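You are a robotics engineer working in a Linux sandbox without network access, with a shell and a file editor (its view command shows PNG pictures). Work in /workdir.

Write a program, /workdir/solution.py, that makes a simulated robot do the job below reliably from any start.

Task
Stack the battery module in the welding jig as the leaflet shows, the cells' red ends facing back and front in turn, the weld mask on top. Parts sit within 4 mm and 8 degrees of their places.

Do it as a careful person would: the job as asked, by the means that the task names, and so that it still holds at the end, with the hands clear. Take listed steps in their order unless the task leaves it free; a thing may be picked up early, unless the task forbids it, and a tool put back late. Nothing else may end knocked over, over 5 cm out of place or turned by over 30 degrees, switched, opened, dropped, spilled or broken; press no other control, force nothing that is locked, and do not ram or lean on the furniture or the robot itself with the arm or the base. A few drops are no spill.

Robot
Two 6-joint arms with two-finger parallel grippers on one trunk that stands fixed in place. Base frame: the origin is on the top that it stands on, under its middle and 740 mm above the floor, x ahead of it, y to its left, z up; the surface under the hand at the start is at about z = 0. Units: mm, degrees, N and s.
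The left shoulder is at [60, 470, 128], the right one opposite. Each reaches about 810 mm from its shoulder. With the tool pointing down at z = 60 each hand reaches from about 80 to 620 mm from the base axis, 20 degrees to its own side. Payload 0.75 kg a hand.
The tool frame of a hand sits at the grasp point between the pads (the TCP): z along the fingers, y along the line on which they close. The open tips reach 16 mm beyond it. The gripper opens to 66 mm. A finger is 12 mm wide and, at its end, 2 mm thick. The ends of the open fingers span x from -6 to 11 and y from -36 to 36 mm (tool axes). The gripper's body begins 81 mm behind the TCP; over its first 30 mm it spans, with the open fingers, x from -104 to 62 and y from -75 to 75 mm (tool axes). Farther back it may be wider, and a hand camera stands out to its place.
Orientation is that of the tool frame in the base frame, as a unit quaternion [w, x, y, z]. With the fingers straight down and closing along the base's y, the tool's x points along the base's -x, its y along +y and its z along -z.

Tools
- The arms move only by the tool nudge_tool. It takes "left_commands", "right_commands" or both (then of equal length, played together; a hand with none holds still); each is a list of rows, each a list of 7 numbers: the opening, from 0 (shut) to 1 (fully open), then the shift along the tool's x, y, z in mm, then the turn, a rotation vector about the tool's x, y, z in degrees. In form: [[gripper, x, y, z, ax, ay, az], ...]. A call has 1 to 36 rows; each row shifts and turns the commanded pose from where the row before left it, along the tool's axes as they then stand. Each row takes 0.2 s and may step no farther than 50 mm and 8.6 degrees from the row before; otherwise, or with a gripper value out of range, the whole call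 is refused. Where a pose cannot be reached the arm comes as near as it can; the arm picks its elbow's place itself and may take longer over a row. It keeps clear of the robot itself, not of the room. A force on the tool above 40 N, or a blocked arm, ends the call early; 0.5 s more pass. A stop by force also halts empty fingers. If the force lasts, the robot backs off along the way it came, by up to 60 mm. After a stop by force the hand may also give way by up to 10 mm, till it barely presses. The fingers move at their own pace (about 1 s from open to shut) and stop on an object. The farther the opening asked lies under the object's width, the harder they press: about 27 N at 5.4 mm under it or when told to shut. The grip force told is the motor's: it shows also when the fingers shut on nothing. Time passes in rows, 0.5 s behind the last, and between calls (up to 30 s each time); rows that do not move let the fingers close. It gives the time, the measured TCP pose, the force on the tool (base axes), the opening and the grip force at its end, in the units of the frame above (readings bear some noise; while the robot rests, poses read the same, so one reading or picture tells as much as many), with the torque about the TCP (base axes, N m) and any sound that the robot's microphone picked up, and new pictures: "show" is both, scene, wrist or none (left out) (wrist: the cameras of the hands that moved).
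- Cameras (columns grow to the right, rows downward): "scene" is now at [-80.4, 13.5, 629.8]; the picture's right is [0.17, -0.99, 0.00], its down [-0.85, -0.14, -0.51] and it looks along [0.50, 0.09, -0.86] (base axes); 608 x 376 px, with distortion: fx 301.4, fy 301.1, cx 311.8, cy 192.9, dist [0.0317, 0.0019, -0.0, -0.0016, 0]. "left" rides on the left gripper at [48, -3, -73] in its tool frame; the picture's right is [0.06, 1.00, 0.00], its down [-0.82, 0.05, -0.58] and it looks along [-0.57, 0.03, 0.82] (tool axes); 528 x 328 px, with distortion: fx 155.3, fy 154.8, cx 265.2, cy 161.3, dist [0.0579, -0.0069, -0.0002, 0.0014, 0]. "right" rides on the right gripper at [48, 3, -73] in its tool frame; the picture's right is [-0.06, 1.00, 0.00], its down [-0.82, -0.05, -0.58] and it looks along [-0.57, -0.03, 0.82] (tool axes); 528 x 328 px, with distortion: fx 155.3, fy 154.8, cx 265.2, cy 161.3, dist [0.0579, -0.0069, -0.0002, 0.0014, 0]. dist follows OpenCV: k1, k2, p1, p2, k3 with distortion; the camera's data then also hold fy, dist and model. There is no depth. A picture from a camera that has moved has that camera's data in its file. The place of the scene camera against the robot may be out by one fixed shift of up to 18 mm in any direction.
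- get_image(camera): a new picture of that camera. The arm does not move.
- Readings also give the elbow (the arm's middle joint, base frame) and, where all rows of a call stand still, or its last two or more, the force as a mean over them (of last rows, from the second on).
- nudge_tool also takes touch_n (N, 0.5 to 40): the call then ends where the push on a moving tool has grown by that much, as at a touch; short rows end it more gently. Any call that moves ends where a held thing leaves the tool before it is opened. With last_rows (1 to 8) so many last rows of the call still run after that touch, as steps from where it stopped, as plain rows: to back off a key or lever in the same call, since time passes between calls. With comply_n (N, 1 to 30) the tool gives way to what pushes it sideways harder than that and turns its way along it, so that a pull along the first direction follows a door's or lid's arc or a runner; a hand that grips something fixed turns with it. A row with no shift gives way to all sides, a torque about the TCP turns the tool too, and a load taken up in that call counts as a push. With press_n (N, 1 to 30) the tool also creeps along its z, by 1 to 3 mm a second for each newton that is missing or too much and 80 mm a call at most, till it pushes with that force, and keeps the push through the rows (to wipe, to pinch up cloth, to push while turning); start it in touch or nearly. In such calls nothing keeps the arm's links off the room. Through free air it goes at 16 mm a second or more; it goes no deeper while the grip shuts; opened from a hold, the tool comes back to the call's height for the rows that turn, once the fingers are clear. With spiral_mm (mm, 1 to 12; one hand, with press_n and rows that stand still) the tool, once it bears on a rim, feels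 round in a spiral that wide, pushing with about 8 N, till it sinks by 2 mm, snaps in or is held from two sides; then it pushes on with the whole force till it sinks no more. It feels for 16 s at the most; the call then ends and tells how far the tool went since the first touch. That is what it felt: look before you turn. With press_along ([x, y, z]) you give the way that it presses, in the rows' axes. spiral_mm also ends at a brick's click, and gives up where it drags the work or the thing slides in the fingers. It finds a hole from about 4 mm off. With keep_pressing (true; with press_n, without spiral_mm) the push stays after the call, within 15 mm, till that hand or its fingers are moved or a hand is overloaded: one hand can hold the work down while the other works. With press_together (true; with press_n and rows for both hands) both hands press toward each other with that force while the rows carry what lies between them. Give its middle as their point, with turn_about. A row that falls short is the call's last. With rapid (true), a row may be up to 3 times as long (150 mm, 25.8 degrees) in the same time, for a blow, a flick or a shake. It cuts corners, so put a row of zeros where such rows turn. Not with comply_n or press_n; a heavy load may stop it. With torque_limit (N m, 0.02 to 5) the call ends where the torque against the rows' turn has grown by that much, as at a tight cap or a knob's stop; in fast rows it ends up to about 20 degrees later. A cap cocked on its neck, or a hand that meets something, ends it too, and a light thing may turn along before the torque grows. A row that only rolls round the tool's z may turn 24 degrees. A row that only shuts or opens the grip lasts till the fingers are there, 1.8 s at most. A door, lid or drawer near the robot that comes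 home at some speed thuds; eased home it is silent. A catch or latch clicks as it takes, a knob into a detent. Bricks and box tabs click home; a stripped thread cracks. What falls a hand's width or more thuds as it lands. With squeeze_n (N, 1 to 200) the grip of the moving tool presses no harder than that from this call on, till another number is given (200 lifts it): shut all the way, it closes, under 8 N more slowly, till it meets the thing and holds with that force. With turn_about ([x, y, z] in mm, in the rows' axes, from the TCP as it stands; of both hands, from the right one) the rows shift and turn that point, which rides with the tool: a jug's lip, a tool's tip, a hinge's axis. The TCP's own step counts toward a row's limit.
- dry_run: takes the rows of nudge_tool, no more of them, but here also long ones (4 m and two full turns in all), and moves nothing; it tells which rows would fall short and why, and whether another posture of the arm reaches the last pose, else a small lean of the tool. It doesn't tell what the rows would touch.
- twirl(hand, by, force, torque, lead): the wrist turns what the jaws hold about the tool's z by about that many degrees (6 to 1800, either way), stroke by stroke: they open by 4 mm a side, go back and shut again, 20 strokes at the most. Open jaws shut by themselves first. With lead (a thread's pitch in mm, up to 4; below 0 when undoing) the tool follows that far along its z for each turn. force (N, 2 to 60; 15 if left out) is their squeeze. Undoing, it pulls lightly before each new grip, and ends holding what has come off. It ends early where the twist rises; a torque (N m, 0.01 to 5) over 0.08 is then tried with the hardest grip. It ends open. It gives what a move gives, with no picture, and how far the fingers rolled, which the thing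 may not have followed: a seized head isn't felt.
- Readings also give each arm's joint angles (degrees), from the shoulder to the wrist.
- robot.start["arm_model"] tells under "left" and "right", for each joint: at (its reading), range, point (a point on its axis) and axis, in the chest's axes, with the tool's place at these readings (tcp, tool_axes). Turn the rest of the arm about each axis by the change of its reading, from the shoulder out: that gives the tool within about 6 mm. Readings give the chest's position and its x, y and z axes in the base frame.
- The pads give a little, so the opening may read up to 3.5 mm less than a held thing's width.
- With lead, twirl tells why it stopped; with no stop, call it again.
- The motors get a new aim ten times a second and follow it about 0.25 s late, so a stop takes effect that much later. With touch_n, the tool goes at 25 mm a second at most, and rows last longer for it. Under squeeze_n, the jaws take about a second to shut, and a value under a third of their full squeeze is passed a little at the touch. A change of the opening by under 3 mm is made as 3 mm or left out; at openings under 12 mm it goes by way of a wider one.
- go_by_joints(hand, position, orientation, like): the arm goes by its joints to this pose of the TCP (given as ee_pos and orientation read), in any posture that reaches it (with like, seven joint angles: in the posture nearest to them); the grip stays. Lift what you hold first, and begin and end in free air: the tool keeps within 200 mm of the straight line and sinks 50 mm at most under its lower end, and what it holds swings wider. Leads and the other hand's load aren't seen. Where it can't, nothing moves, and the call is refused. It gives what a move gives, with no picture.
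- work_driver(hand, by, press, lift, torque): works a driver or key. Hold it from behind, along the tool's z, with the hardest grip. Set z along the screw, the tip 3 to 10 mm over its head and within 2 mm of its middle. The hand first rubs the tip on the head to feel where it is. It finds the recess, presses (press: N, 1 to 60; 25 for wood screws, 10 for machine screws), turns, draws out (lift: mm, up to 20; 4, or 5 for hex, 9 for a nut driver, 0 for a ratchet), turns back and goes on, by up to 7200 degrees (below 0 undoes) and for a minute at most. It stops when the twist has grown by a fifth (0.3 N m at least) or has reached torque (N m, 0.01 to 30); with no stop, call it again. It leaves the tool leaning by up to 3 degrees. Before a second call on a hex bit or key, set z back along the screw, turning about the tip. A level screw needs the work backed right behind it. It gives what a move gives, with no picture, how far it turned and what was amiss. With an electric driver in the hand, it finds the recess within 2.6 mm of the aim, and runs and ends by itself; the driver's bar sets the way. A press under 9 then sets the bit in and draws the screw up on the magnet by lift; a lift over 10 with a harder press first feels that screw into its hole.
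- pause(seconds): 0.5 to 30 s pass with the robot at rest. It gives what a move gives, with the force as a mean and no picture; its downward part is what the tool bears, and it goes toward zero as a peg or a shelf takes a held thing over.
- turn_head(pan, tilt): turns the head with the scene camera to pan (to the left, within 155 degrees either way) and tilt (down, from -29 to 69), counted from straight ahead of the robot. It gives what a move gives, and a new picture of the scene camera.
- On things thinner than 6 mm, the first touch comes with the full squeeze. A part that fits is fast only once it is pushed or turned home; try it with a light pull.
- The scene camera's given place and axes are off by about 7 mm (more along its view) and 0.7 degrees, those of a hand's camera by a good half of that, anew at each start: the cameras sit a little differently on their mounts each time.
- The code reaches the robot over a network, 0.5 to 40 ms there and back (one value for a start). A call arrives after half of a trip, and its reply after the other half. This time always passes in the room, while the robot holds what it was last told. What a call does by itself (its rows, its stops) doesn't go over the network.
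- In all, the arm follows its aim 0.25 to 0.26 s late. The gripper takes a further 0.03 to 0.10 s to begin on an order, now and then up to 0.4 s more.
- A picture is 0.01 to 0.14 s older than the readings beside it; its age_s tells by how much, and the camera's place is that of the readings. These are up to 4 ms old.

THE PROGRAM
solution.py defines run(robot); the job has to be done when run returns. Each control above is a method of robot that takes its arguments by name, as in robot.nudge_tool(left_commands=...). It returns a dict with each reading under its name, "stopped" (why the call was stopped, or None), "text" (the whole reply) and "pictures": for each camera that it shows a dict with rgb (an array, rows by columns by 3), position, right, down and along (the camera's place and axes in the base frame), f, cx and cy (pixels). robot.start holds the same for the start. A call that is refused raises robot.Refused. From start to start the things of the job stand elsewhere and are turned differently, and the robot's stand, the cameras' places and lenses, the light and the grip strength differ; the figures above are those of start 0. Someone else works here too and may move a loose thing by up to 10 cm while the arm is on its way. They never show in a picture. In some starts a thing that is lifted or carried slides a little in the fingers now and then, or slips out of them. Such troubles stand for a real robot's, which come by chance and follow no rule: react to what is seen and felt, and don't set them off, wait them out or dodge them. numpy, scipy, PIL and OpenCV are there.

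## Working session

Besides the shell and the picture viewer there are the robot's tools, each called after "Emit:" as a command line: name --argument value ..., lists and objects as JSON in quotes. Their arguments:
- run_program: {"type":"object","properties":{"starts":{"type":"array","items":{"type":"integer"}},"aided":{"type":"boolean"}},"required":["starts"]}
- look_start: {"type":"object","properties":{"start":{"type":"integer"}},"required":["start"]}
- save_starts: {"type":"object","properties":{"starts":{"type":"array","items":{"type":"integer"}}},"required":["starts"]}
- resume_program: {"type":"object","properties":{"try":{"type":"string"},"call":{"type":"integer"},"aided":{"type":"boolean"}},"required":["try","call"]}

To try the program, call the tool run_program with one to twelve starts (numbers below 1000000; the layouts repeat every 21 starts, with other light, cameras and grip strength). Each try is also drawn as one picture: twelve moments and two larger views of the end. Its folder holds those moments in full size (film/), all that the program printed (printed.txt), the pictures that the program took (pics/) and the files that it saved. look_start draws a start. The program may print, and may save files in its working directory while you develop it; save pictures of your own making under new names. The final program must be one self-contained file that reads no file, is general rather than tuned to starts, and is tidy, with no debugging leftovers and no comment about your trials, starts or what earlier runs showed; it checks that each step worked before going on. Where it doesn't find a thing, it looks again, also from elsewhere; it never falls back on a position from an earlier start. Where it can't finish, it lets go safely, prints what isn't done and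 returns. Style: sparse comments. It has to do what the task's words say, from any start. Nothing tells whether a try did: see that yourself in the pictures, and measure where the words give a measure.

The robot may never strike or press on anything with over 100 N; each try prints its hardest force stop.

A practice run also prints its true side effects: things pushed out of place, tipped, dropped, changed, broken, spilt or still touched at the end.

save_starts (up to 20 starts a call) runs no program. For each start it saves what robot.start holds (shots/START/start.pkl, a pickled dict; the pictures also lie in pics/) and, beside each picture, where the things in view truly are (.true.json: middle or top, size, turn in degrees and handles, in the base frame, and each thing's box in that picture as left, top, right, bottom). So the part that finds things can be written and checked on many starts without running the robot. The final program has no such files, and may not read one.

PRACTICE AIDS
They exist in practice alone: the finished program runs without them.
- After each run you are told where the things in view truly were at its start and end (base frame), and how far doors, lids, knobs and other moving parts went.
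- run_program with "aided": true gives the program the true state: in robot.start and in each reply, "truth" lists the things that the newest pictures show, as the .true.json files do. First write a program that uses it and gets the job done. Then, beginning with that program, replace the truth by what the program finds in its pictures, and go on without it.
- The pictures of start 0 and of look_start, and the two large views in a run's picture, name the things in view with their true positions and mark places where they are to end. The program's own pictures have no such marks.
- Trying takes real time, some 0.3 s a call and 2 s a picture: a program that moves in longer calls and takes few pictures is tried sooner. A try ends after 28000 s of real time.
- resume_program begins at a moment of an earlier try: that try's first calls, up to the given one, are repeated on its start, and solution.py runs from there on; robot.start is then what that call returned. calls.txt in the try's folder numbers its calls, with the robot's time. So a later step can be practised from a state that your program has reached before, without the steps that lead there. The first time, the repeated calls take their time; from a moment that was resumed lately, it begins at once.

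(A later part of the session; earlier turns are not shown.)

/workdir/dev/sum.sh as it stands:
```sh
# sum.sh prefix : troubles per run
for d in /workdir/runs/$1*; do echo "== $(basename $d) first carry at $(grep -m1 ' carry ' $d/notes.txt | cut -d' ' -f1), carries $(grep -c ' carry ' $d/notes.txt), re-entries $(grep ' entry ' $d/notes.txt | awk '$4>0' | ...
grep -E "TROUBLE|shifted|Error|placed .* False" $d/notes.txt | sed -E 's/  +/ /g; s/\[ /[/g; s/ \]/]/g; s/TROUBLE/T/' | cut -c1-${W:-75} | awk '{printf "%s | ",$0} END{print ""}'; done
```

Emit:
run_program --starts '[43,49,31,69,72,54,67,68,56,60,61,57]'

```text
start 43: the program ran to its end; ended at 1584 s after 1255 calls; force stops 0; side effects: none; picture: runs/028_start43/film.png
truly, at the start (base frame, mm): small battery cell middle [281.0, 269.0, 65.0], turned -89.0 degrees; small battery cell middle [282.0, 207.0, 65.0], turned -89.0 degrees; small battery cell middle [283.0, 145.0, 65.0], turned -89.0 degrees; small battery cell middle [385.0, 271.0, 65.0], turned -89.0 degrees; small battery cell middle [386.0, 209.0, 65.0], turned -89.0 degrees; small battery cell middle [387.0, 147.0, 65.0], turned -89.0 degrees; insulating plate middle [286.0, -350.0, 57.0], turned -78.0 degrees; insulating plate middle [294.0, -386.0, 57.0], turned -78.0 degrees; insulating plate middle [301.0, -421.0, 57.0], turned -78.0 degrees; insulating plate middle [309.0, -456.0, 57.0], turned -78.0 degrees; insulating plate middle [317.0, -491.0, 57.0], turned -78.0 degrees; link carrier middle [191.0, -376.0, 7.0], turned -91.0 degrees; cell link middle [386.0, -35.0, 8.0], turned -144.0 degrees; cell link middle [342.0, -172.0, 8.0], turned -67.0 degrees; cell link middle [503.0, -391.0, 8.0], turned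 -136.0 degrees; cell link middle [110.0, -357.0, 8.0], turned 158.0 degrees
truly, at the end (base frame, mm): small battery cell middle [198.0, 1.0, 72.0], turned -90.0 degrees; small battery cell middle [198.0, -64.0, 72.0], turned -90.0 degrees; small battery cell middle [198.0, -32.0, 72.0], turned 90.0 degrees; small battery cell middle [198.0, -128.0, 72.0], turned -90.0 degrees; small battery cell middle [198.0, -97.0, 72.0], turned 90.0 degrees; small battery cell middle [199.0, -160.0, 72.0], turned 90.0 degrees; insulating plate middle [198.0, -112.0, 63.0], turned -90.0 degrees; insulating plate middle [198.0, -48.0, 63.0], turned -90.0 degrees; insulating plate middle [198.0, -16.0, 63.0], turned -90.0 degrees; insulating plate middle [198.0, -80.0, 63.0], turned -90.0 degrees; insulating plate middle [198.0, -144.0, 63.0], turned -90.0 degrees; link carrier middle [198.0, -79.0, 127.0], turned -90.0 degrees; cell link middle [181.0, -112.0, 132.0], turned -90.0 degrees; cell link middle [180.0, -49.0, 132.0], turned -90.0 degrees; black end lug middle [179.0, 16.0, 132.0], turned 90.0 degrees; red end lug middle [181.0, -175.0, 132.0], turned -91.0 degrees
calls 1255 wall 1652 cpu 117

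start 49: the program ran to its end; ended at 1742 s after 1205 calls; force stops 0; side effects: none; picture: runs/028_start49/film.png
truly, at the start (base frame, mm): small battery cell middle [318.0, 434.0, 65.0], turned -91.0 degrees; small battery cell middle [317.0, 372.0, 65.0], turned -91.0 degrees; small battery cell middle [317.0, 310.0, 65.0], turned -91.0 degrees; small battery cell middle [422.0, 433.0, 65.0], turned -91.0 degrees; small battery cell middle [421.0, 371.0, 65.0], turned -91.0 degrees; small battery cell middle [421.0, 309.0, 65.0], turned -91.0 degrees; insulating plate middle [416.0, -117.0, 57.0], turned -85.0 degrees; insulating plate middle [419.0, -152.0, 57.0], turned -85.0 degrees; insulating plate middle [422.0, -188.0, 57.0], turned -85.0 degrees; insulating plate middle [426.0, -224.0, 57.0], turned -85.0 degrees; insulating plate middle [429.0, -260.0, 57.0], turned -85.0 degrees; link carrier middle [51.0, -242.0, 7.0], turned -98.0 degrees; cell link middle [400.0, 0.0, 8.0], turned 92.0 degrees; cell link middle [375.0, -446.0, 8.0], turned 170.0 degrees; cell link middle [389.0, 80.0, 8.0], turned 148.0 degrees; cell link middle [250.0, -163.0, 8.0], turned -36.0 degrees
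truly, at the end (base frame, mm): small battery cell middle [249.0, 150.0, 72.0], turned -90.0 degrees; small battery cell middle [248.0, 85.0, 72.0], turned -90.0 degrees; small battery cell middle [248.0, 21.0, 72.0], turned -90.0 degrees; small battery cell middle [247.0, 118.0, 72.0], turned 90.0 degrees; small battery cell middle [248.0, 54.0, 72.0], turned 90.0 degrees; small battery cell middle [249.0, -11.0, 72.0], turned 90.0 degrees; insulating plate middle [248.0, 6.0, 63.0], turned -90.0 degrees; insulating plate middle [248.0, 37.0, 63.0], turned 90.0 degrees; insulating plate middle [248.0, 70.0, 63.0], turned -90.0 degrees; insulating plate middle [248.0, 102.0, 63.0], turned -90.0 degrees; insulating plate middle [247.0, 134.0, 63.0], turned -90.0 degrees; link carrier middle [248.0, 70.0, 127.0], turned -90.0 degrees; cell link middle [230.0, 102.0, 132.0], turned 90.0 degrees; cell link middle [229.0, 38.0, 132.0], turned -90.0 degrees; black end lug middle [230.0, 166.0, 132.0], turned -90.0 degrees; red end lug middle [231.0, -27.0, 132.0], turned -90.0 degrees
calls 1205 wall 1867 cpu 151

start 31: the program ran to its end; ended at 845 s after 603 calls; force stops 0; side effects: none; picture: runs/028_start31/film.png
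truly, at the start (base frame, mm): small battery cell middle [312.0, 336.0, 65.0], turned -81.0 degrees; small battery cell middle [323.0, 275.0, 65.0], turned -81.0 degrees; small battery cell middle [333.0, 214.0, 65.0], turned -81.0 degrees; small battery cell middle [415.0, 353.0, 65.0], turned -81.0 degrees; small battery cell middle [425.0, 292.0, 65.0], turned -81.0 degrees; small battery cell middle [435.0, 231.0, 65.0], turned -81.0 degrees; insulating plate middle [390.0, -199.0, 57.0], turned -87.0 degrees; insulating plate middle [392.0, -235.0, 57.0], turned -87.0 degrees; insulating plate middle [393.0, -271.0, 57.0], turned -87.0 degrees; insulating plate middle [395.0, -307.0, 57.0], turned -87.0 degrees; insulating plate middle [397.0, -343.0, 57.0], turned -87.0 degrees; link carrier middle [189.0, -308.0, 7.0], turned -10.0 degrees; cell link middle [364.0, 52.0, 8.0], turned -104.0 degrees; cell link middle [86.0, -169.0, 8.0], turned 58.0 degrees; cell link middle [426.0, 65.0, 8.0], turned -35.0 degrees; cell link middle [433.0, -463.0, 8.0], turned 40.0 degrees
truly, at the end (base frame, mm): small battery cell middle [248.0, 50.0, 72.0], turned -90.0 degrees; small battery cell middle [248.0, -15.0, 72.0], turned -90.0 degrees; small battery cell middle [248.0, 19.0, 72.0], turned 90.0 degrees; small battery cell middle [248.0, -78.0, 72.0], turned -90.0 degrees; small battery cell middle [248.0, -47.0, 72.0], turned 90.0 degrees; small battery cell middle [95.0, 66.0, 28.0], turned 85.0 degrees; insulating plate middle [248.0, -94.0, 63.0], turned -90.0 degrees; insulating plate middle [248.0, -62.0, 63.0], turned -90.0 degrees; insulating plate middle [248.0, -30.0, 63.0], turned -90.0 degrees; insulating plate middle [248.0, 2.0, 63.0],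 turned -90.0 degrees; insulating plate middle [248.0, 34.0, 63.0], turned 90.0 degrees; link carrier middle [189.0, -308.0, 7.0], turned -10.0 degrees; cell link middle [393.0, 99.0, 8.0], turned -105.0 degrees; cell link middle [86.0, -169.0, 8.0], turned 58.0 degrees; cell link middle [426.0, 65.0, 8.0], turned -35.0 degrees; cell link middle [433.0, -463.0, 8.0], turned 40.0 degrees
Stopped because no hand can bring the cell to its place. Not placed: cell, carrier, link, link, link, link, link, black link, red link, mask.
calls 603 wall 888 cpu 75

start 69: the program ran to its end; ended at 1503 s after 1132 calls; force stops 0; side effects: none; picture: runs/028_start69/film.png
truly, at the start (base frame, mm): small battery cell middle [318.0, 311.0, 65.0], turned -85.0 degrees; small battery cell middle [323.0, 249.0, 65.0], turned -85.0 degrees; small battery cell middle [328.0, 187.0, 65.0], turned -85.0 degrees; small battery cell middle [421.0, 320.0, 65.0], turned -85.0 degrees; small battery cell middle [427.0, 258.0, 65.0], turned -85.0 degrees; small battery cell middle [432.0, 196.0, 65.0], turned -85.0 degrees; insulating plate middle [408.0, -236.0, 57.0], turned -77.0 degrees; insulating plate middle [416.0, -271.0, 57.0], turned -77.0 degrees; insulating plate middle [424.0, -306.0, 57.0], turned -77.0 degrees; insulating plate middle [431.0, -341.0, 57.0], turned -77.0 degrees; insulating plate middle [439.0, -376.0, 57.0], turned -77.0 degrees; link carrier middle [61.0, -275.0, 7.0], turned 88.0 degrees; cell link middle [146.0, -80.0, 8.0], turned -151.0 degrees; cell link middle [383.0, -18.0, 8.0], turned -57.0 degrees; cell link middle [345.0, -135.0, 8.0], turned -80.0 degrees; cell link middle [354.0, -552.0, 8.0], turned -128.0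 degrees
truly, at the end (base frame, mm): small battery cell middle [248.0, 51.0, 72.0], turned -90.0 degrees; small battery cell middle [248.0, -14.0, 72.0], turned -90.0 degrees; small battery cell middle [248.0, 19.0, 72.0], turned 90.0 degrees; small battery cell middle [248.0, -79.0, 72.0], turned -90.0 degrees; small battery cell middle [248.0, -46.0, 72.0], turned 90.0 degrees; small battery cell middle [248.0, -110.0, 72.0], turned 90.0 degrees; insulating plate middle [248.0, -62.0, 63.0], turned -90.0 degrees; link carrier middle [248.0, -30.0, 127.0], turned -90.0 degrees; cell link middle [231.0, -62.0, 132.0], turned 90.0 degrees; cell link middle [231.0, 3.0, 132.0], turned 90.0 degrees; cell link middle [266.0, -31.0, 132.0], turned -90.0 degrees; black end lug middle [230.0, 66.0, 132.0], turned -89.0 degrees; red end lug middle [230.0, -126.0, 132.0], turned -90.0 degrees; weld mask middle [248.0, -29.0, 148.0], turned -90.0 degrees; slotted rack middle [424.0, -307.0, 15.0], turned -77.0 degrees; foam cell tray middle [374.0, 253.0, 11.0], turned -85.0 degrees
calls 1132 wall 1544 cpu 96

start 72: the program ran to its end; ended at 1413 s after 1136 calls; force stops 0; side effects: none; picture: runs/028_start72/film.png
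truly, at the start (base frame, mm): small battery cell middle [225.0, 396.0, 65.0], turned -88.0 degrees; small battery cell middle [227.0, 334.0, 65.0], turned -88.0 degrees; small battery cell middle [229.0, 272.0, 65.0], turned -88.0 degrees; small battery cell middle [329.0, 399.0, 65.0], turned -88.0 degrees; small battery cell middle [331.0, 337.0, 65.0], turned -88.0 degrees; small battery cell middle [332.0, 276.0, 65.0], turned -88.0 degrees; insulating plate middle [308.0, -212.0, 57.0], turned -90.0 degrees; insulating plate middle [308.0, -248.0, 57.0], turned -90.0 degrees; insulating plate middle [308.0, -284.0, 57.0], turned -90.0 degrees; insulating plate middle [309.0, -320.0, 57.0], turned -90.0 degrees; insulating plate middle [309.0, -356.0, 57.0], turned -90.0 degrees; link carrier middle [275.0, -476.0, 7.0], turned -12.0 degrees; cell link middle [265.0, 60.0, 8.0], turned 44.0 degrees; cell link middle [426.0, -323.0, 8.0], turned -147.0 degrees; cell link middle [212.0, -189.0, 8.0], turned 103.0 degrees; cell link middle [52.0, -201.0, 8.0], turned 102.0 degrees
truly, at the end (base frame, mm): small battery cell middle [148.0, -28.0, 72.0], turned -90.0 degrees; small battery cell middle [148.0, 3.0, 72.0], turned 90.0 degrees; small battery cell middle [148.0, 100.0, 72.0], turned -90.0 degrees; small battery cell middle [148.0, 36.0, 72.0], turned -90.0 degrees; small battery cell middle [148.0, 69.0, 72.0], turned 90.0 degrees; small battery cell middle [148.0, -61.0, 72.0], turned 90.0 degrees; insulating plate middle [148.0, 53.0, 63.0], turned -90.0 degrees; insulating plate middle [148.0, 85.0, 63.0], turned -90.0 degrees; link carrier middle [148.0, 21.0, 127.0], turned -90.0 degrees; cell link middle [165.0, -45.0, 132.0], turned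 91.0 degrees; cell link middle [131.0, -13.0, 132.0], turned 90.0 degrees; weld mask middle [148.0, 21.0, 148.0], turned 90.0 degrees; foam cell tray middle [278.0, 336.0, 11.0], turned -88.0 degrees; slotted rack middle [308.0, -285.0, 15.0], turned -90.0 degrees
calls 1136 wall 1510 cpu 91

start 54: the program ran to its end; ended at 1417 s after 1295 calls; force stops 0; side effects: none; picture: runs/028_start54/film.png
truly, at the start (base frame, mm): small battery cell middle [337.0, 312.0, 65.0], turned -91.0 degrees; small battery cell middle [336.0, 250.0, 65.0], turned -91.0 degrees; small battery cell middle [335.0, 188.0, 65.0], turned -91.0 degrees; small battery cell middle [441.0, 310.0, 65.0], turned -91.0 degrees; small battery cell middle [440.0, 248.0, 65.0], turned -91.0 degrees; small battery cell middle [439.0, 186.0, 65.0], turned -91.0 degrees; insulating plate middle [366.0, -181.0, 57.0], turned -85.0 degrees; insulating plate middle [369.0, -217.0, 57.0], turned -85.0 degrees; insulating plate middle [372.0, -253.0, 57.0], turned -85.0 degrees; insulating plate middle [375.0, -289.0, 57.0], turned -85.0 degrees; insulating plate middle [378.0, -325.0, 57.0], turned -85.0 degrees; link carrier middle [63.0, -252.0, 7.0], turned 117.0 degrees; cell link middle [355.0, -432.0, 8.0], turned 165.0 degrees; cell link middle [463.0, -411.0, 8.0], turned 176.0 degrees; cell link middle [457.0, -117.0, 8.0], turned -121.0 degrees; cell link middle [357.0, -66.0, 8.0], turned -157.0 degrees
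truly, at the end (base frame, mm): small battery cell middle [248.0, 50.0, 72.0], turned -90.0 degrees; small battery cell middle [248.0, -13.0, 72.0], turned -90.0 degrees; small battery cell middle [248.0, -79.0, 72.0], turned -90.0 degrees; small battery cell middle [248.0, 18.0, 72.0], turned 90.0 degrees; small battery cell middle [248.0, -46.0, 72.0], turned 90.0 degrees; small battery cell middle [249.0, -110.0, 72.0], turned 90.0 degrees; insulating plate middle [248.0, -62.0, 63.0], turned -90.0 degrees; insulating plate middle [248.0, -30.0, 63.0], turned -90.0 degrees; link carrier middle [248.0, -30.0, 127.0], turned -90.0 degrees; cell link middle [231.0, -62.0, 132.0], turned -90.0 degrees; cell link middle [230.0, 3.0, 132.0], turned 90.0 degrees; black end lug middle [230.0, 67.0, 132.0], turned -89.0 degrees; red end lug middle [229.0, -127.0, 132.0], turned -91.0 degrees; weld mask middle [248.0, -29.0, 148.0], turned 90.0 degrees; slotted rack middle [372.0, -254.0, 15.0], turned -85.0 degrees; foam cell tray middle [383.0, 252.0, 11.0], turned -91.0 degrees
calls 1295 wall 1532 cpu 98

start 67: the program ran to its end; ended at 96 s after 52 calls; force stops 0; side effects: none; picture: runs/028_start67/film.png
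truly, at the start (base frame, mm): small battery cell middle [334.0, 304.0, 65.0], turned -102.0 degrees; small battery cell middle [321.0, 243.0, 65.0], turned -102.0 degrees; small battery cell middle [308.0, 183.0, 65.0], turned -102.0 degrees; small battery cell middle [436.0, 282.0, 65.0], turned -102.0 degrees; small battery cell middle [423.0, 222.0, 65.0], turned -102.0 degrees; small battery cell middle [410.0, 161.0, 65.0], turned -102.0 degrees; insulating plate middle [347.0, -229.0, 57.0], turned -79.0 degrees; insulating plate middle [354.0, -264.0, 57.0], turned -79.0 degrees; insulating plate middle [361.0, -299.0, 57.0], turned -79.0 degrees; insulating plate middle [368.0, -335.0, 57.0], turned -79.0 degrees; insulating plate middle [375.0, -370.0, 57.0], turned -79.0 degrees; link carrier middle [228.0, -343.0, 7.0], turned -92.0 degrees; cell link middle [126.0, -231.0, 8.0], turned 127.0 degrees; cell link middle [282.0, -511.0, 8.0], turned 31.0 degrees; cell link middle [136.0, -53.0, 8.0], turned 89.0 degrees; cell link middle [110.0, -335.0, 8.0], turned 80.0 degrees
truly, at the end (base frame, mm): small battery cell middle [334.0, 304.0, 65.0], turned -102.0 degrees; small battery cell middle [321.0, 243.0, 65.0], turned -102.0 degrees; small battery cell middle [308.0, 183.0, 65.0], turned -102.0 degrees; small battery cell middle [436.0, 282.0, 65.0], turned -102.0 degrees; small battery cell middle [423.0, 222.0, 65.0], turned -102.0 degrees; small battery cell middle [410.0, 161.0, 65.0], turned -102.0 degrees; insulating plate middle [347.0, -229.0, 57.0], turned -79.0 degrees; insulating plate middle [354.0, -264.0, 57.0], turned -79.0 degrees; insulating plate middle [361.0, -299.0, 57.0], turned -79.0 degrees; insulating plate middle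 [368.0, -335.0, 57.0], turned -79.0 degrees; insulating plate middle [375.0, -370.0, 57.0], turned -79.0 degrees; link carrier middle [228.0, -343.0, 7.0], turned -92.0 degrees; cell link middle [456.0, -431.0, 8.0], turned -22.0 degrees; cell link middle [126.0, -231.0, 8.0], turned 127.0 degrees; cell link middle [282.0, -511.0, 8.0], turned 31.0 degrees; cell link middle [136.0, -53.0, 8.0], turned 89.0 degrees
Stopped because the right arm stopped: right hand out of reach, approached as far as the arm can. Not placed: all parts.
calls 52 wall 93 cpu 10

start 68: the program ran to its end; ended at 1529 s after 1017 calls; force stops 0; side effects: none; picture: runs/028_start68/film.png
truly, at the start (base frame, mm): small battery cell middle [341.0, 343.0, 65.0], turned -94.0 degrees; small battery cell middle [337.0, 281.0, 65.0], turned -94.0 degrees; small battery cell middle [333.0, 219.0, 65.0], turned -94.0 degrees; small battery cell middle [445.0, 337.0, 65.0], turned -94.0 degrees; small battery cell middle [441.0, 275.0, 65.0], turned -94.0 degrees; small battery cell middle [437.0, 213.0, 65.0], turned -94.0 degrees; insulating plate middle [396.0, -176.0, 57.0], turned -90.0 degrees; insulating plate middle [397.0, -212.0, 57.0], turned -90.0 degrees; insulating plate middle [397.0, -248.0, 57.0], turned -90.0 degrees; insulating plate middle [397.0, -284.0, 57.0], turned -90.0 degrees; insulating plate middle [397.0, -320.0, 57.0], turned -90.0 degrees; link carrier middle [113.0, -260.0, 7.0], turned -85.0 degrees; cell link middle [442.0, 49.0, 8.0], turned 142.0 degrees; cell link middle [132.0, 114.0, 8.0], turned -99.0 degrees; cell link middle [382.0, -35.0, 8.0], turned 141.0 degrees; cell link middle [418.0, -102.0, 8.0], turned -51.0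 degrees
truly, at the end (base frame, mm): small battery cell middle [248.0, 100.0, 72.0], turned -90.0 degrees; small battery cell middle [249.0, 36.0, 72.0], turned -90.0 degrees; small battery cell middle [248.0, -28.0, 72.0], turned -90.0 degrees; small battery cell middle [248.0, 67.0, 72.0], turned 90.0 degrees; small battery cell middle [248.0, 3.0, 72.0], turned 90.0 degrees; small battery cell middle [248.0, -61.0, 72.0], turned 90.0 degrees; insulating plate middle [249.0, -44.0, 63.0], turned -90.0 degrees; insulating plate middle [247.0, 20.0, 63.0], turned -90.0 degrees; insulating plate middle [249.0, 52.0, 63.0], turned 90.0 degrees; insulating plate middle [247.0, 85.0, 63.0], turned -90.0 degrees; link carrier middle [248.0, 19.0, 127.0], turned -90.0 degrees; cell link middle [230.0, 52.0, 132.0], turned -90.0 degrees; cell link middle [265.0, -45.0, 132.0], turned 90.0 degrees; cell link middle [230.0, -13.0, 132.0], turned -90.0 degrees; black end lug middle [231.0, 116.0, 132.0], turned -90.0 degrees; red end lug middle [231.0, -76.0, 132.0], turned 91.0 degrees
calls 1017 wall 1543 cpu 100

start 56: the program ran to its end; ended at 1521 s after 888 calls; force stops 1, the hardest at 40 N; side effects: none; picture: runs/028_start56/film.png
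truly, at the start (base frame, mm): small battery cell middle [290.0, 382.0, 65.0], turned -92.0 degrees; small battery cell middle [288.0, 320.0, 65.0], turned -92.0 degrees; small battery cell middle [286.0, 258.0, 65.0], turned -92.0 degrees; small battery cell middle [394.0, 379.0, 65.0], turned -92.0 degrees; small battery cell middle [392.0, 317.0, 65.0], turned -92.0 degrees; small battery cell middle [390.0, 255.0, 65.0], turned -92.0 degrees; insulating plate middle [408.0, -261.0, 57.0], turned -97.0 degrees; insulating plate middle [403.0, -297.0, 57.0], turned -97.0 degrees; insulating plate middle [398.0, -332.0, 57.0], turned -97.0 degrees; insulating plate middle [394.0, -368.0, 57.0], turned -97.0 degrees; insulating plate middle [389.0, -404.0, 57.0], turned -97.0 degrees; link carrier middle [231.0, -323.0, 7.0], turned -91.0 degrees; cell link middle [56.0, -179.0, 8.0], turned -104.0 degrees; cell link middle [305.0, -259.0, 8.0], turned -81.0 degrees; cell link middle [382.0, -22.0, 8.0], turned 81.0 degrees; cell link middle [86.0, -309.0, 8.0], turned -119.0 degrees
truly, at the end (base frame, mm): small battery cell middle [290.0, 382.0, 65.0], turned -92.0 degrees; small battery cell middle [288.0, 320.0, 65.0], turned -92.0 degrees; small battery cell middle [286.0, 258.0, 65.0], turned -92.0 degrees; small battery cell middle [394.0, 379.0, 65.0], turned -92.0 degrees; small battery cell middle [392.0, 317.0, 65.0], turned -92.0 degrees; small battery cell middle [390.0, 255.0, 65.0], turned -92.0 degrees; insulating plate middle [407.0, -264.0, 57.0], turned -97.0 degrees; insulating plate middle [138.0, -34.0, 2.0], turned 100.0 degrees; insulating plate middle [248.0, -30.0, 63.0], turned 90.0 degrees; insulating plate middle [248.0, 2.0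, 63.0], turned 90.0 degrees; insulating plate middle [248.0, 34.0, 63.0], turned -90.0 degrees; link carrier middle [231.0, -323.0, 7.0], turned -91.0 degrees; cell link middle [56.0, -179.0, 8.0], turned -104.0 degrees; cell link middle [305.0, -259.0, 8.0], turned -81.0 degrees; cell link middle [382.0, -22.0, 8.0], turned 81.0 degrees; cell link middle [86.0, -309.0, 8.0], turned -119.0 degrees
Stopped because the plate cannot be put down. Not placed: plate, plate, plate, cell, cell, cell, cell, cell, cell, carrier, link, link, link, link, link, black link, red link, mask.
While withdrawing, the plate is not where it should be.
calls 888 wall 1725 cpu 250

start 60: the program ran to its end; ended at 1471 s after 1185 calls; force stops 0; side effects: none; picture: runs/028_start60/film.png
truly, at the start (base frame, mm): small battery cell middle [221.0, 327.0, 65.0], turned -83.0 degrees; small battery cell middle [228.0, 265.0, 65.0], turned -83.0 degrees; small battery cell middle [235.0, 204.0, 65.0], turned -83.0 degrees; small battery cell middle [324.0, 339.0, 65.0], turned -83.0 degrees; small battery cell middle [331.0, 278.0, 65.0], turned -83.0 degrees; small battery cell middle [339.0, 216.0, 65.0], turned -83.0 degrees; insulating plate middle [320.0, -244.0, 57.0], turned -92.0 degrees; insulating plate middle [319.0, -280.0, 57.0], turned -92.0 degrees; insulating plate middle [318.0, -316.0, 57.0], turned -92.0 degrees; insulating plate middle [317.0, -352.0, 57.0], turned -92.0 degrees; insulating plate middle [316.0, -388.0, 57.0], turned -92.0 degrees; link carrier middle [10.0, -259.0, 7.0], turned 83.0 degrees; cell link middle [104.0, -285.0, 8.0], turned 119.0 degrees; cell link middle [404.0, -408.0, 8.0], turned 173.0 degrees; cell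 link middle [341.0, -116.0, 8.0], turned -42.0 degrees; cell link middle [447.0, -328.0, 8.0], turned -1.0 degrees
truly, at the end (base frame, mm): small battery cell middle [148.0, -78.0, 72.0], turned -90.0 degrees; small battery cell middle [148.0, 50.0, 72.0], turned -90.0 degrees; small battery cell middle [148.0, 19.0, 72.0], turned 90.0 degrees; small battery cell middle [148.0, -14.0, 72.0], turned -90.0 degrees; small battery cell middle [148.0, -46.0, 72.0], turned 90.0 degrees; small battery cell middle [148.0, -111.0, 72.0], turned 90.0 degrees; insulating plate middle [148.0, -95.0, 63.0], turned -90.0 degrees; insulating plate middle [149.0, -62.0, 63.0], turned -90.0 degrees; insulating plate middle [148.0, -30.0, 63.0], turned -90.0 degrees; insulating plate middle [149.0, 3.0, 63.0], turned -90.0 degrees; insulating plate middle [148.0, 35.0, 63.0], turned -90.0 degrees; link carrier middle [149.0, -29.0, 127.0], turned -90.0 degrees; cell link middle [130.0, -61.0, 132.0], turned 90.0 degrees; cell link middle [130.0, 3.0, 132.0], turned 90.0 degrees; black end lug middle [131.0, 68.0, 132.0], turned 91.0 degrees; red end lug middle [130.0, -126.0, 132.0], turned 90.0 degrees
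calls 1185 wall 1580 cpu 102

start 61: the program ran to its end; ended at 1508 s after 1146 calls; force stops 0; side effects: none; picture: runs/028_start61/film.png
truly, at the start (base frame, mm): small battery cell middle [345.0, 319.0, 65.0], turned -98.0 degrees; small battery cell middle [336.0, 258.0, 65.0], turned -98.0 degrees; small battery cell middle [326.0, 197.0, 65.0], turned -98.0 degrees; small battery cell middle [448.0, 304.0, 65.0], turned -98.0 degrees; small battery cell middle [438.0, 243.0, 65.0], turned -98.0 degrees; small battery cell middle [429.0, 181.0, 65.0], turned -98.0 degrees; insulating plate middle [327.0, -211.0, 57.0], turned -82.0 degrees; insulating plate middle [331.0, -247.0, 57.0], turned -82.0 degrees; insulating plate middle [336.0, -282.0, 57.0], turned -82.0 degrees; insulating plate middle [341.0, -318.0, 57.0], turned -82.0 degrees; insulating plate middle [346.0, -354.0, 57.0], turned -82.0 degrees; link carrier middle [219.0, -345.0, 7.0], turned -92.0 degrees; cell link middle [371.0, -546.0, 8.0], turned 75.0 degrees; cell link middle [431.0, 16.0, 8.0], turned 123.0 degrees; cell link middle [380.0, -25.0, 8.0], turned 112.0 degrees; cell link middle [386.0, -89.0, 8.0], turned 17.0 degrees
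truly, at the end (base frame, mm): small battery cell middle [248.0, 51.0, 72.0], turned -90.0 degrees; small battery cell middle [248.0, -14.0, 72.0], turned -90.0 degrees; small battery cell middle [248.0, -79.0, 72.0], turned -90.0 degrees; small battery cell middle [248.0, 18.0, 72.0], turned 90.0 degrees; small battery cell middle [248.0, -110.0, 72.0], turned 90.0 degrees; small battery cell middle [247.0, -46.0, 72.0], turned 90.0 degrees; link carrier middle [248.0, -30.0, 127.0], turned -90.0 degrees; cell link middle [229.0, -62.0, 132.0], turned 91.0 degrees; cell link middle [230.0, 1.0, 132.0], turned -90.0 degrees; black end lug middle [231.0, 67.0, 132.0], turned -91.0 degrees; red end lug middle [231.0, -126.0, 132.0], turned 90.0 degrees; weld mask middle [248.0, -30.0, 148.0], turned 90.0 degrees; slotted rack middle [336.0, -283.0, 15.0], turned -82.0 degrees; foam cell tray middle [383.0, 252.0, 11.0], turned -98.0 degrees
calls 1146 wall 1605 cpu 111

start 57: the program ran to its end; ended at 1427 s after 1084 calls; force stops 0; side effects: none; picture: runs/028_start57/film.png
truly, at the start (base frame, mm): small battery cell middle [326.0, 315.0, 65.0], turned -93.0 degrees; small battery cell middle [322.0, 253.0, 65.0], turned -93.0 degrees; small battery cell middle [319.0, 191.0, 65.0], turned -93.0 degrees; small battery cell middle [430.0, 309.0, 65.0], turned -93.0 degrees; small battery cell middle [426.0, 247.0, 65.0], turned -93.0 degrees; small battery cell middle [423.0, 185.0, 65.0], turned -93.0 degrees; insulating plate middle [403.0, -237.0, 57.0], turned -90.0 degrees; insulating plate middle [403.0, -273.0, 57.0], turned -90.0 degrees; insulating plate middle [403.0, -309.0, 57.0], turned -90.0 degrees; insulating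 plate middle [403.0, -345.0, 57.0], turned -90.0 degrees; insulating plate middle [403.0, -381.0, 57.0], turned -90.0 degrees; link carrier middle [234.0, -326.0, 7.0], turned -78.0 degrees; cell link middle [10.0, -171.0, 8.0], turned -97.0 degrees; cell link middle [489.0, -284.0, 8.0], turned 118.0 degrees; cell link middle [366.0, -45.0, 8.0], turned -103.0 degrees; cell link middle [368.0, -151.0, 8.0], turned -80.0 degrees
truly, at the end (base frame, mm): small battery cell middle [248.0, 51.0, 72.0], turned -90.0 degrees; small battery cell middle [248.0, -14.0, 72.0], turned -90.0 degrees; small battery cell middle [248.0, -78.0, 72.0], turned -90.0 degrees; small battery cell middle [248.0, 18.0, 72.0], turned 90.0 degrees; small battery cell middle [248.0, -45.0, 72.0], turned 90.0 degrees; small battery cell middle [248.0, -111.0, 72.0], turned 90.0 degrees; insulating plate middle [249.0, -94.0, 63.0], turned -90.0 degrees; insulating plate middle [249.0, -62.0, 63.0], turned -90.0 degrees; insulating plate middle [248.0, -30.0, 63.0], turned -90.0 degrees; insulating plate middle [248.0, 2.0, 63.0], turned -90.0 degrees; insulating plate middle [249.0, 34.0, 63.0], turned 90.0 degrees; link carrier middle [249.0, -30.0, 127.0], turned -90.0 degrees; cell link middle [231.0, -62.0, 132.0], turned 91.0 degrees; cell link middle [230.0, 1.0, 132.0], turned 90.0 degrees; cell link middle [266.0, -93.0, 132.0], turned 90.0 degrees; black end lug middle [231.0, 66.0, 132.0], turned -90.0 degrees
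calls 1084 wall 1521 cpu 108
```

```bash
cd /workdir; ls runs | tail -15; wc -l src/*.py; W=110 bash dev/sum.sh 028
```

```text
027_start51
027_start53
027_start55
028_start31
028_start43
028_start49
028_start54
028_start56
028_start57
028_start60
028_start61
028_start67
028_start68
028_start69
028_start72
   102 src/a_geom.py
    98 src/b_shape.py
   280 src/c_view.py
   255 src/d_models.py
   116 src/e_kin.py
   274 src/f_arm.py
   282 src/g_world.py
   211 src/h_rig.py
   506 src/i_job.py
  2124 total
== 028_start31 first carry at 53, carries 12, re-entries 0, seats 12
90 shifted plate 0.63 0.67 [-0.7 -0. 1.6 -0.4 -8.7 -0.] | 137 shifted plate 0.55 0.69 [-0.4 0. 2.9 -0.2 0. 0.1] | 173 shifted plate 0.52 0.68 [-1.5 0.1 6. -0.2 1.1 0.] | 475 T the left arm stopped: stopped in row 22 (left hand): the held thing left the tool; the commanded pose is | 592 T the cell faces the other way | 603 T no hand can bring the cell to its place | 603 T no hand can bring the cell to its place | 603 T no hand can bring the cell to its place | 603 T no hand can bring the cell to its place | 603 T no hand can bring the cell to its place | 
== 028_start43 first carry at 77, carries 26, re-entries 2, seats 25
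109 shifted plate 0.46 0.61 [-0.3 -0.1 -0.3 -0. 3.5 -0.1] | 710 T the link is not where it should be | 830 T the right arm stopped: right hand out of reach, approached as far as the arm can | 863 T the right arm stopped: right hand out of reach, approached as far as the arm can | 
== 028_start49 first carry at 52, carries 27, re-entries 6, seats 26
261 shifted plate 0.54 0.62 [2. -0.2 -1.3 -0.3 0.4 -0.4] | 269 shifted plate 0.52 0.62 [0.3 -0. -2.5 -0. -0.6 -0.2] | 445 shifted cell 0.43 0.48 [1.4 0. -0.7 0.1 1.8 0.] | 595 shifted cell 0.24 0.55 [-0.1 0. 4.8 -0. 0.2 0.] | 668 shifted carrier 0.13 0.50 [6.5 -0.1 6.2 0.3 15.2 0.2] | 668 T the carrier hangs too low in the fingers | 680 shifted carrier 0.12 0.54 [-0.8 0.1 1.3 0.2 14.5 -0.] | 709 shifted carrier 0.05 0.44 [-0.5 -0.1 1.1 -0.2 14.3 0.] | 1109 T the left arm stopped: left hand out of reach, approached as far as the arm can | 1139 T the left arm stopped: left hand out of reach, approached as far as the arm can | 1158 T the left arm stopped: left hand out of reach, approached as far as the arm can | 
== 028_start54 first carry at 62, carries 22, re-entries 1, seats 23
125 shifted plate 0.50 0.59 [0.2 -0. -2.4 -0.6 -0.1 -0.2] | 130 shifted plate 0.57 0.68 [0.6 0.1 1.6 0.8 1.9 0.1] | 
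== 028_start56 first carry at 78, carries 7, re-entries 25, seats 15
102 shifted plate 0.37 0.61 [0.5 -0.3 5.9 0.1 -1.3 0.5] | 118 shifted plate 0.50 0.64 [-0.4 0. 7.7 0. -0.9 -0.1] | 234 shifted plate 0.43 0.63 [-0.6 0.2 13.2 0.8 0. -0.2] | 240 shifted plate 0.62 0.67 [-0.8 -0. -6.8 -0. -6.6 0.] | 268 shifted plate 0.55 0.62 [1.5 -0. -1.3 -0.1 7. 0.] | 290 T the plate does not go down | 310 shifted plate 0.53 0.63 [1.7 -0.1 -2.7 0.6 -0.2 0.1] | 313 shifted plate 0.50 0.63 [-0.6 -0. 0.3 0.9 -2.1 0.1] | 322 shifted plate 0.55 0.66 [0.8 -0.1 -0.5 0.6 0.6 -0.2] | 339 shifted plate 0.34 0.52 [-6. -0.5 0.9 -0.4 -12.2 -0.2] | 400 shifted plate 0.55 0.65 [-1.7 0. -1.1 0. -15.3 0.1] | 417 shifted plate 0.52 0.63 [1.3 0. -1.9 0. -15.6 -0.] | 429 shifted plate 0.61 0.67 [-0.1 0.2 -0.6 -0.4 -0.4 0.5] | 529 shifted plate 0.44 0.59 [1.1 0.5 1.3 0.5 -12.5 0.4] | 543 shifted plate 0.51 0.57 [0.1 -1. -1.7 0.7 11.6 -0.3] | 558 T the plate does not go in | 564 shifted plate 0.37 0.53 [-0.1 -0.6 0.2 -1.2 0.1 -0.2] | 577 shifted plate 0.55 0.63 [0.5 -0.2 -1.1 -0.7 1.3 0.4] | 618 shifted plate 0.41 0.48 [1.6 -0.2 -0.5 -0.5 -13.8 0.1] | 631 shifted plate 0.29 0.59 [3.3 -0. -1.1 -2.3 9. -0.8] | 633 shifted plate 0.41 0.62 [-5. 0. 3.7 -0.9 4.9 -0.3] | 649 shifted plate 0.37 0.59 [-1.3 -0.6 0.6 -0.4 -2.4 -0.3] | 662 shifted plate 0.41 0.53 [0.2 0.1 -0.5 -1. 0.5 -0.1] | 677 shifted plate 0.40 0.49 [-0.5 0.1 0.7 -0.9 -0.1 0.] | 692 shifted plate 0.33 0.56 [-0.9 -0.6 -0.7 -0.5 -2.3 -0.2] | 734 shifted plate 0.44 0.53 [0.6 0.2 -1.8 -0.6 0.6 0.3] | 757 shifted plate 0.33 0.50 [2.6 -0.8 -1.4 -0.2 -9.1 -0.2] | 766 shifted plate 0.38 0.58 [2.7 1. -0.8 0.2 4.6 -0.4] | 781 shifted plate 0.43 0.62 [3.6 -1.5 -8.9 -0.1 2. -0.2] | 783 T the right arm stopped: stopped in row 2 (right hand): the force on the tool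 passed its limit at 40 N (th | 789 shifted plate 0.17 0.41 [4.2 6.8 29.1 0.2 3.1 0.] | 791 shifted plate 0.29 0.43 [3.5 -2.3 -6.3 -0.2 2.3 -0.7] | 794 shifted plate 0.22 0.46 [2.2 -0.1 -5.2 -0.2 2.3 0.5] | 796 shifted plate 0.07 0.48 [3.2 -2.1 -5.3 0.4 2.6 -0.8] | 805 shifted plate 0.05 0.42 [4.3 2.3 7. 0. 2.6 0.1] | 819 T the plate cannot be put down | 829 T the plate cannot be put down | 840 T the plate cannot be put down | 851 T the plate cannot be put down | 
== 028_start57 first carry at 66, carries 23, re-entries 0, seats 24
98 shifted plate 0.51 0.57 [1.9 -0. -0.7 -0.3 -4.2 0.] | 469 shifted cell 0.24 0.57 [-0. -0. 6.7 0.2 0.4 -0.2] | 1027 T the left arm stopped: stopped in row 7 (left hand): the held thing left the tool; the commanded pose is | 
== 028_start60 first carry at 76, carries 23, re-entries 1, seats 24
235 shifted plate 0.57 0.65 [-0.2 -0.1 -0.6 0.6 2.4 -0.2] | 258 shifted plate 0.50 0.66 [-2.8 -0.1 3.7 -0.3 -4.5 -0.] | 1030 T the red link is not where it should be | 
== 028_start61 first carry at 50, carries 23, re-entries 1, seats 25
61 shifted plate 0.50 0.66 [-0.9 -0.2 12. 0.2 0.6 0.2] | 84 shifted plate 0.43 0.54 [0.6 0. -0.8 -0.8 1.2 0.3] | 113 shifted plate 0.61 0.65 [-0.4 -0. 0.1 0.5 0.2 0.] | 173 shifted plate 0.64 0.72 [1. 0.1 -0.9 0.5 0.9 -0.] | 191 shifted plate 0.54 0.63 [-1.2 -0.5 14.7 -0.2 0.3 0.2] | 200 shifted plate 0.57 0.64 [0.4 0.1 -0.5 0.5 0.2 0.1] | 412 shifted cell 0.20 0.56 [-0.6 -0.1 5.6 0.2 0.1 -0.] | 480 shifted cell 0.28 0.64 [1.1 0. 6. 0.2 -1. 0.] | 480 T a pose is out of reach | 
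== 028_start67 first carry at , carries 0, re-entries 0, seats 0

== 028_start68 first carry at 71, carries 23, re-entries 0, seats 23
73 T the plate is not where it should be | 113 shifted plate 0.55 0.61 [1.6 0.1 -1. -0.5 1.9 0.1] | 133 shifted plate 0.53 0.66 [-0.1 0. -0. -0.9 -0.2 -0.2] | 251 shifted plate 0.38 0.56 [-0.3 -0.3 8.7 0.6 -4.2 -0.3] | 254 shifted plate 0.49 0.57 [0.9 0.2 -2.3 -0.3 1. 0.4] | 
== 028_start69 first carry at 55, carries 22, re-entries 2, seats 23
86 shifted plate 0.55 0.66 [2.1 -0. -0.1 -0.4 -5.6 -0.1] | 958 shifted black link 0.22 0.60 [4.8 0.1 1.3 0.2 -0.2 -0.8] | 
== 028_start72 first carry at 62, carries 22, re-entries 0, seats 25
247 shifted plate 0.58 0.67 [-0.5 -0.1 0.5 0.6 0.6 -0.2] | 286 shifted plate 0.55 0.77 [-2.8 0.1 1.2 -0.9 -3.2 -0.5] | 
```

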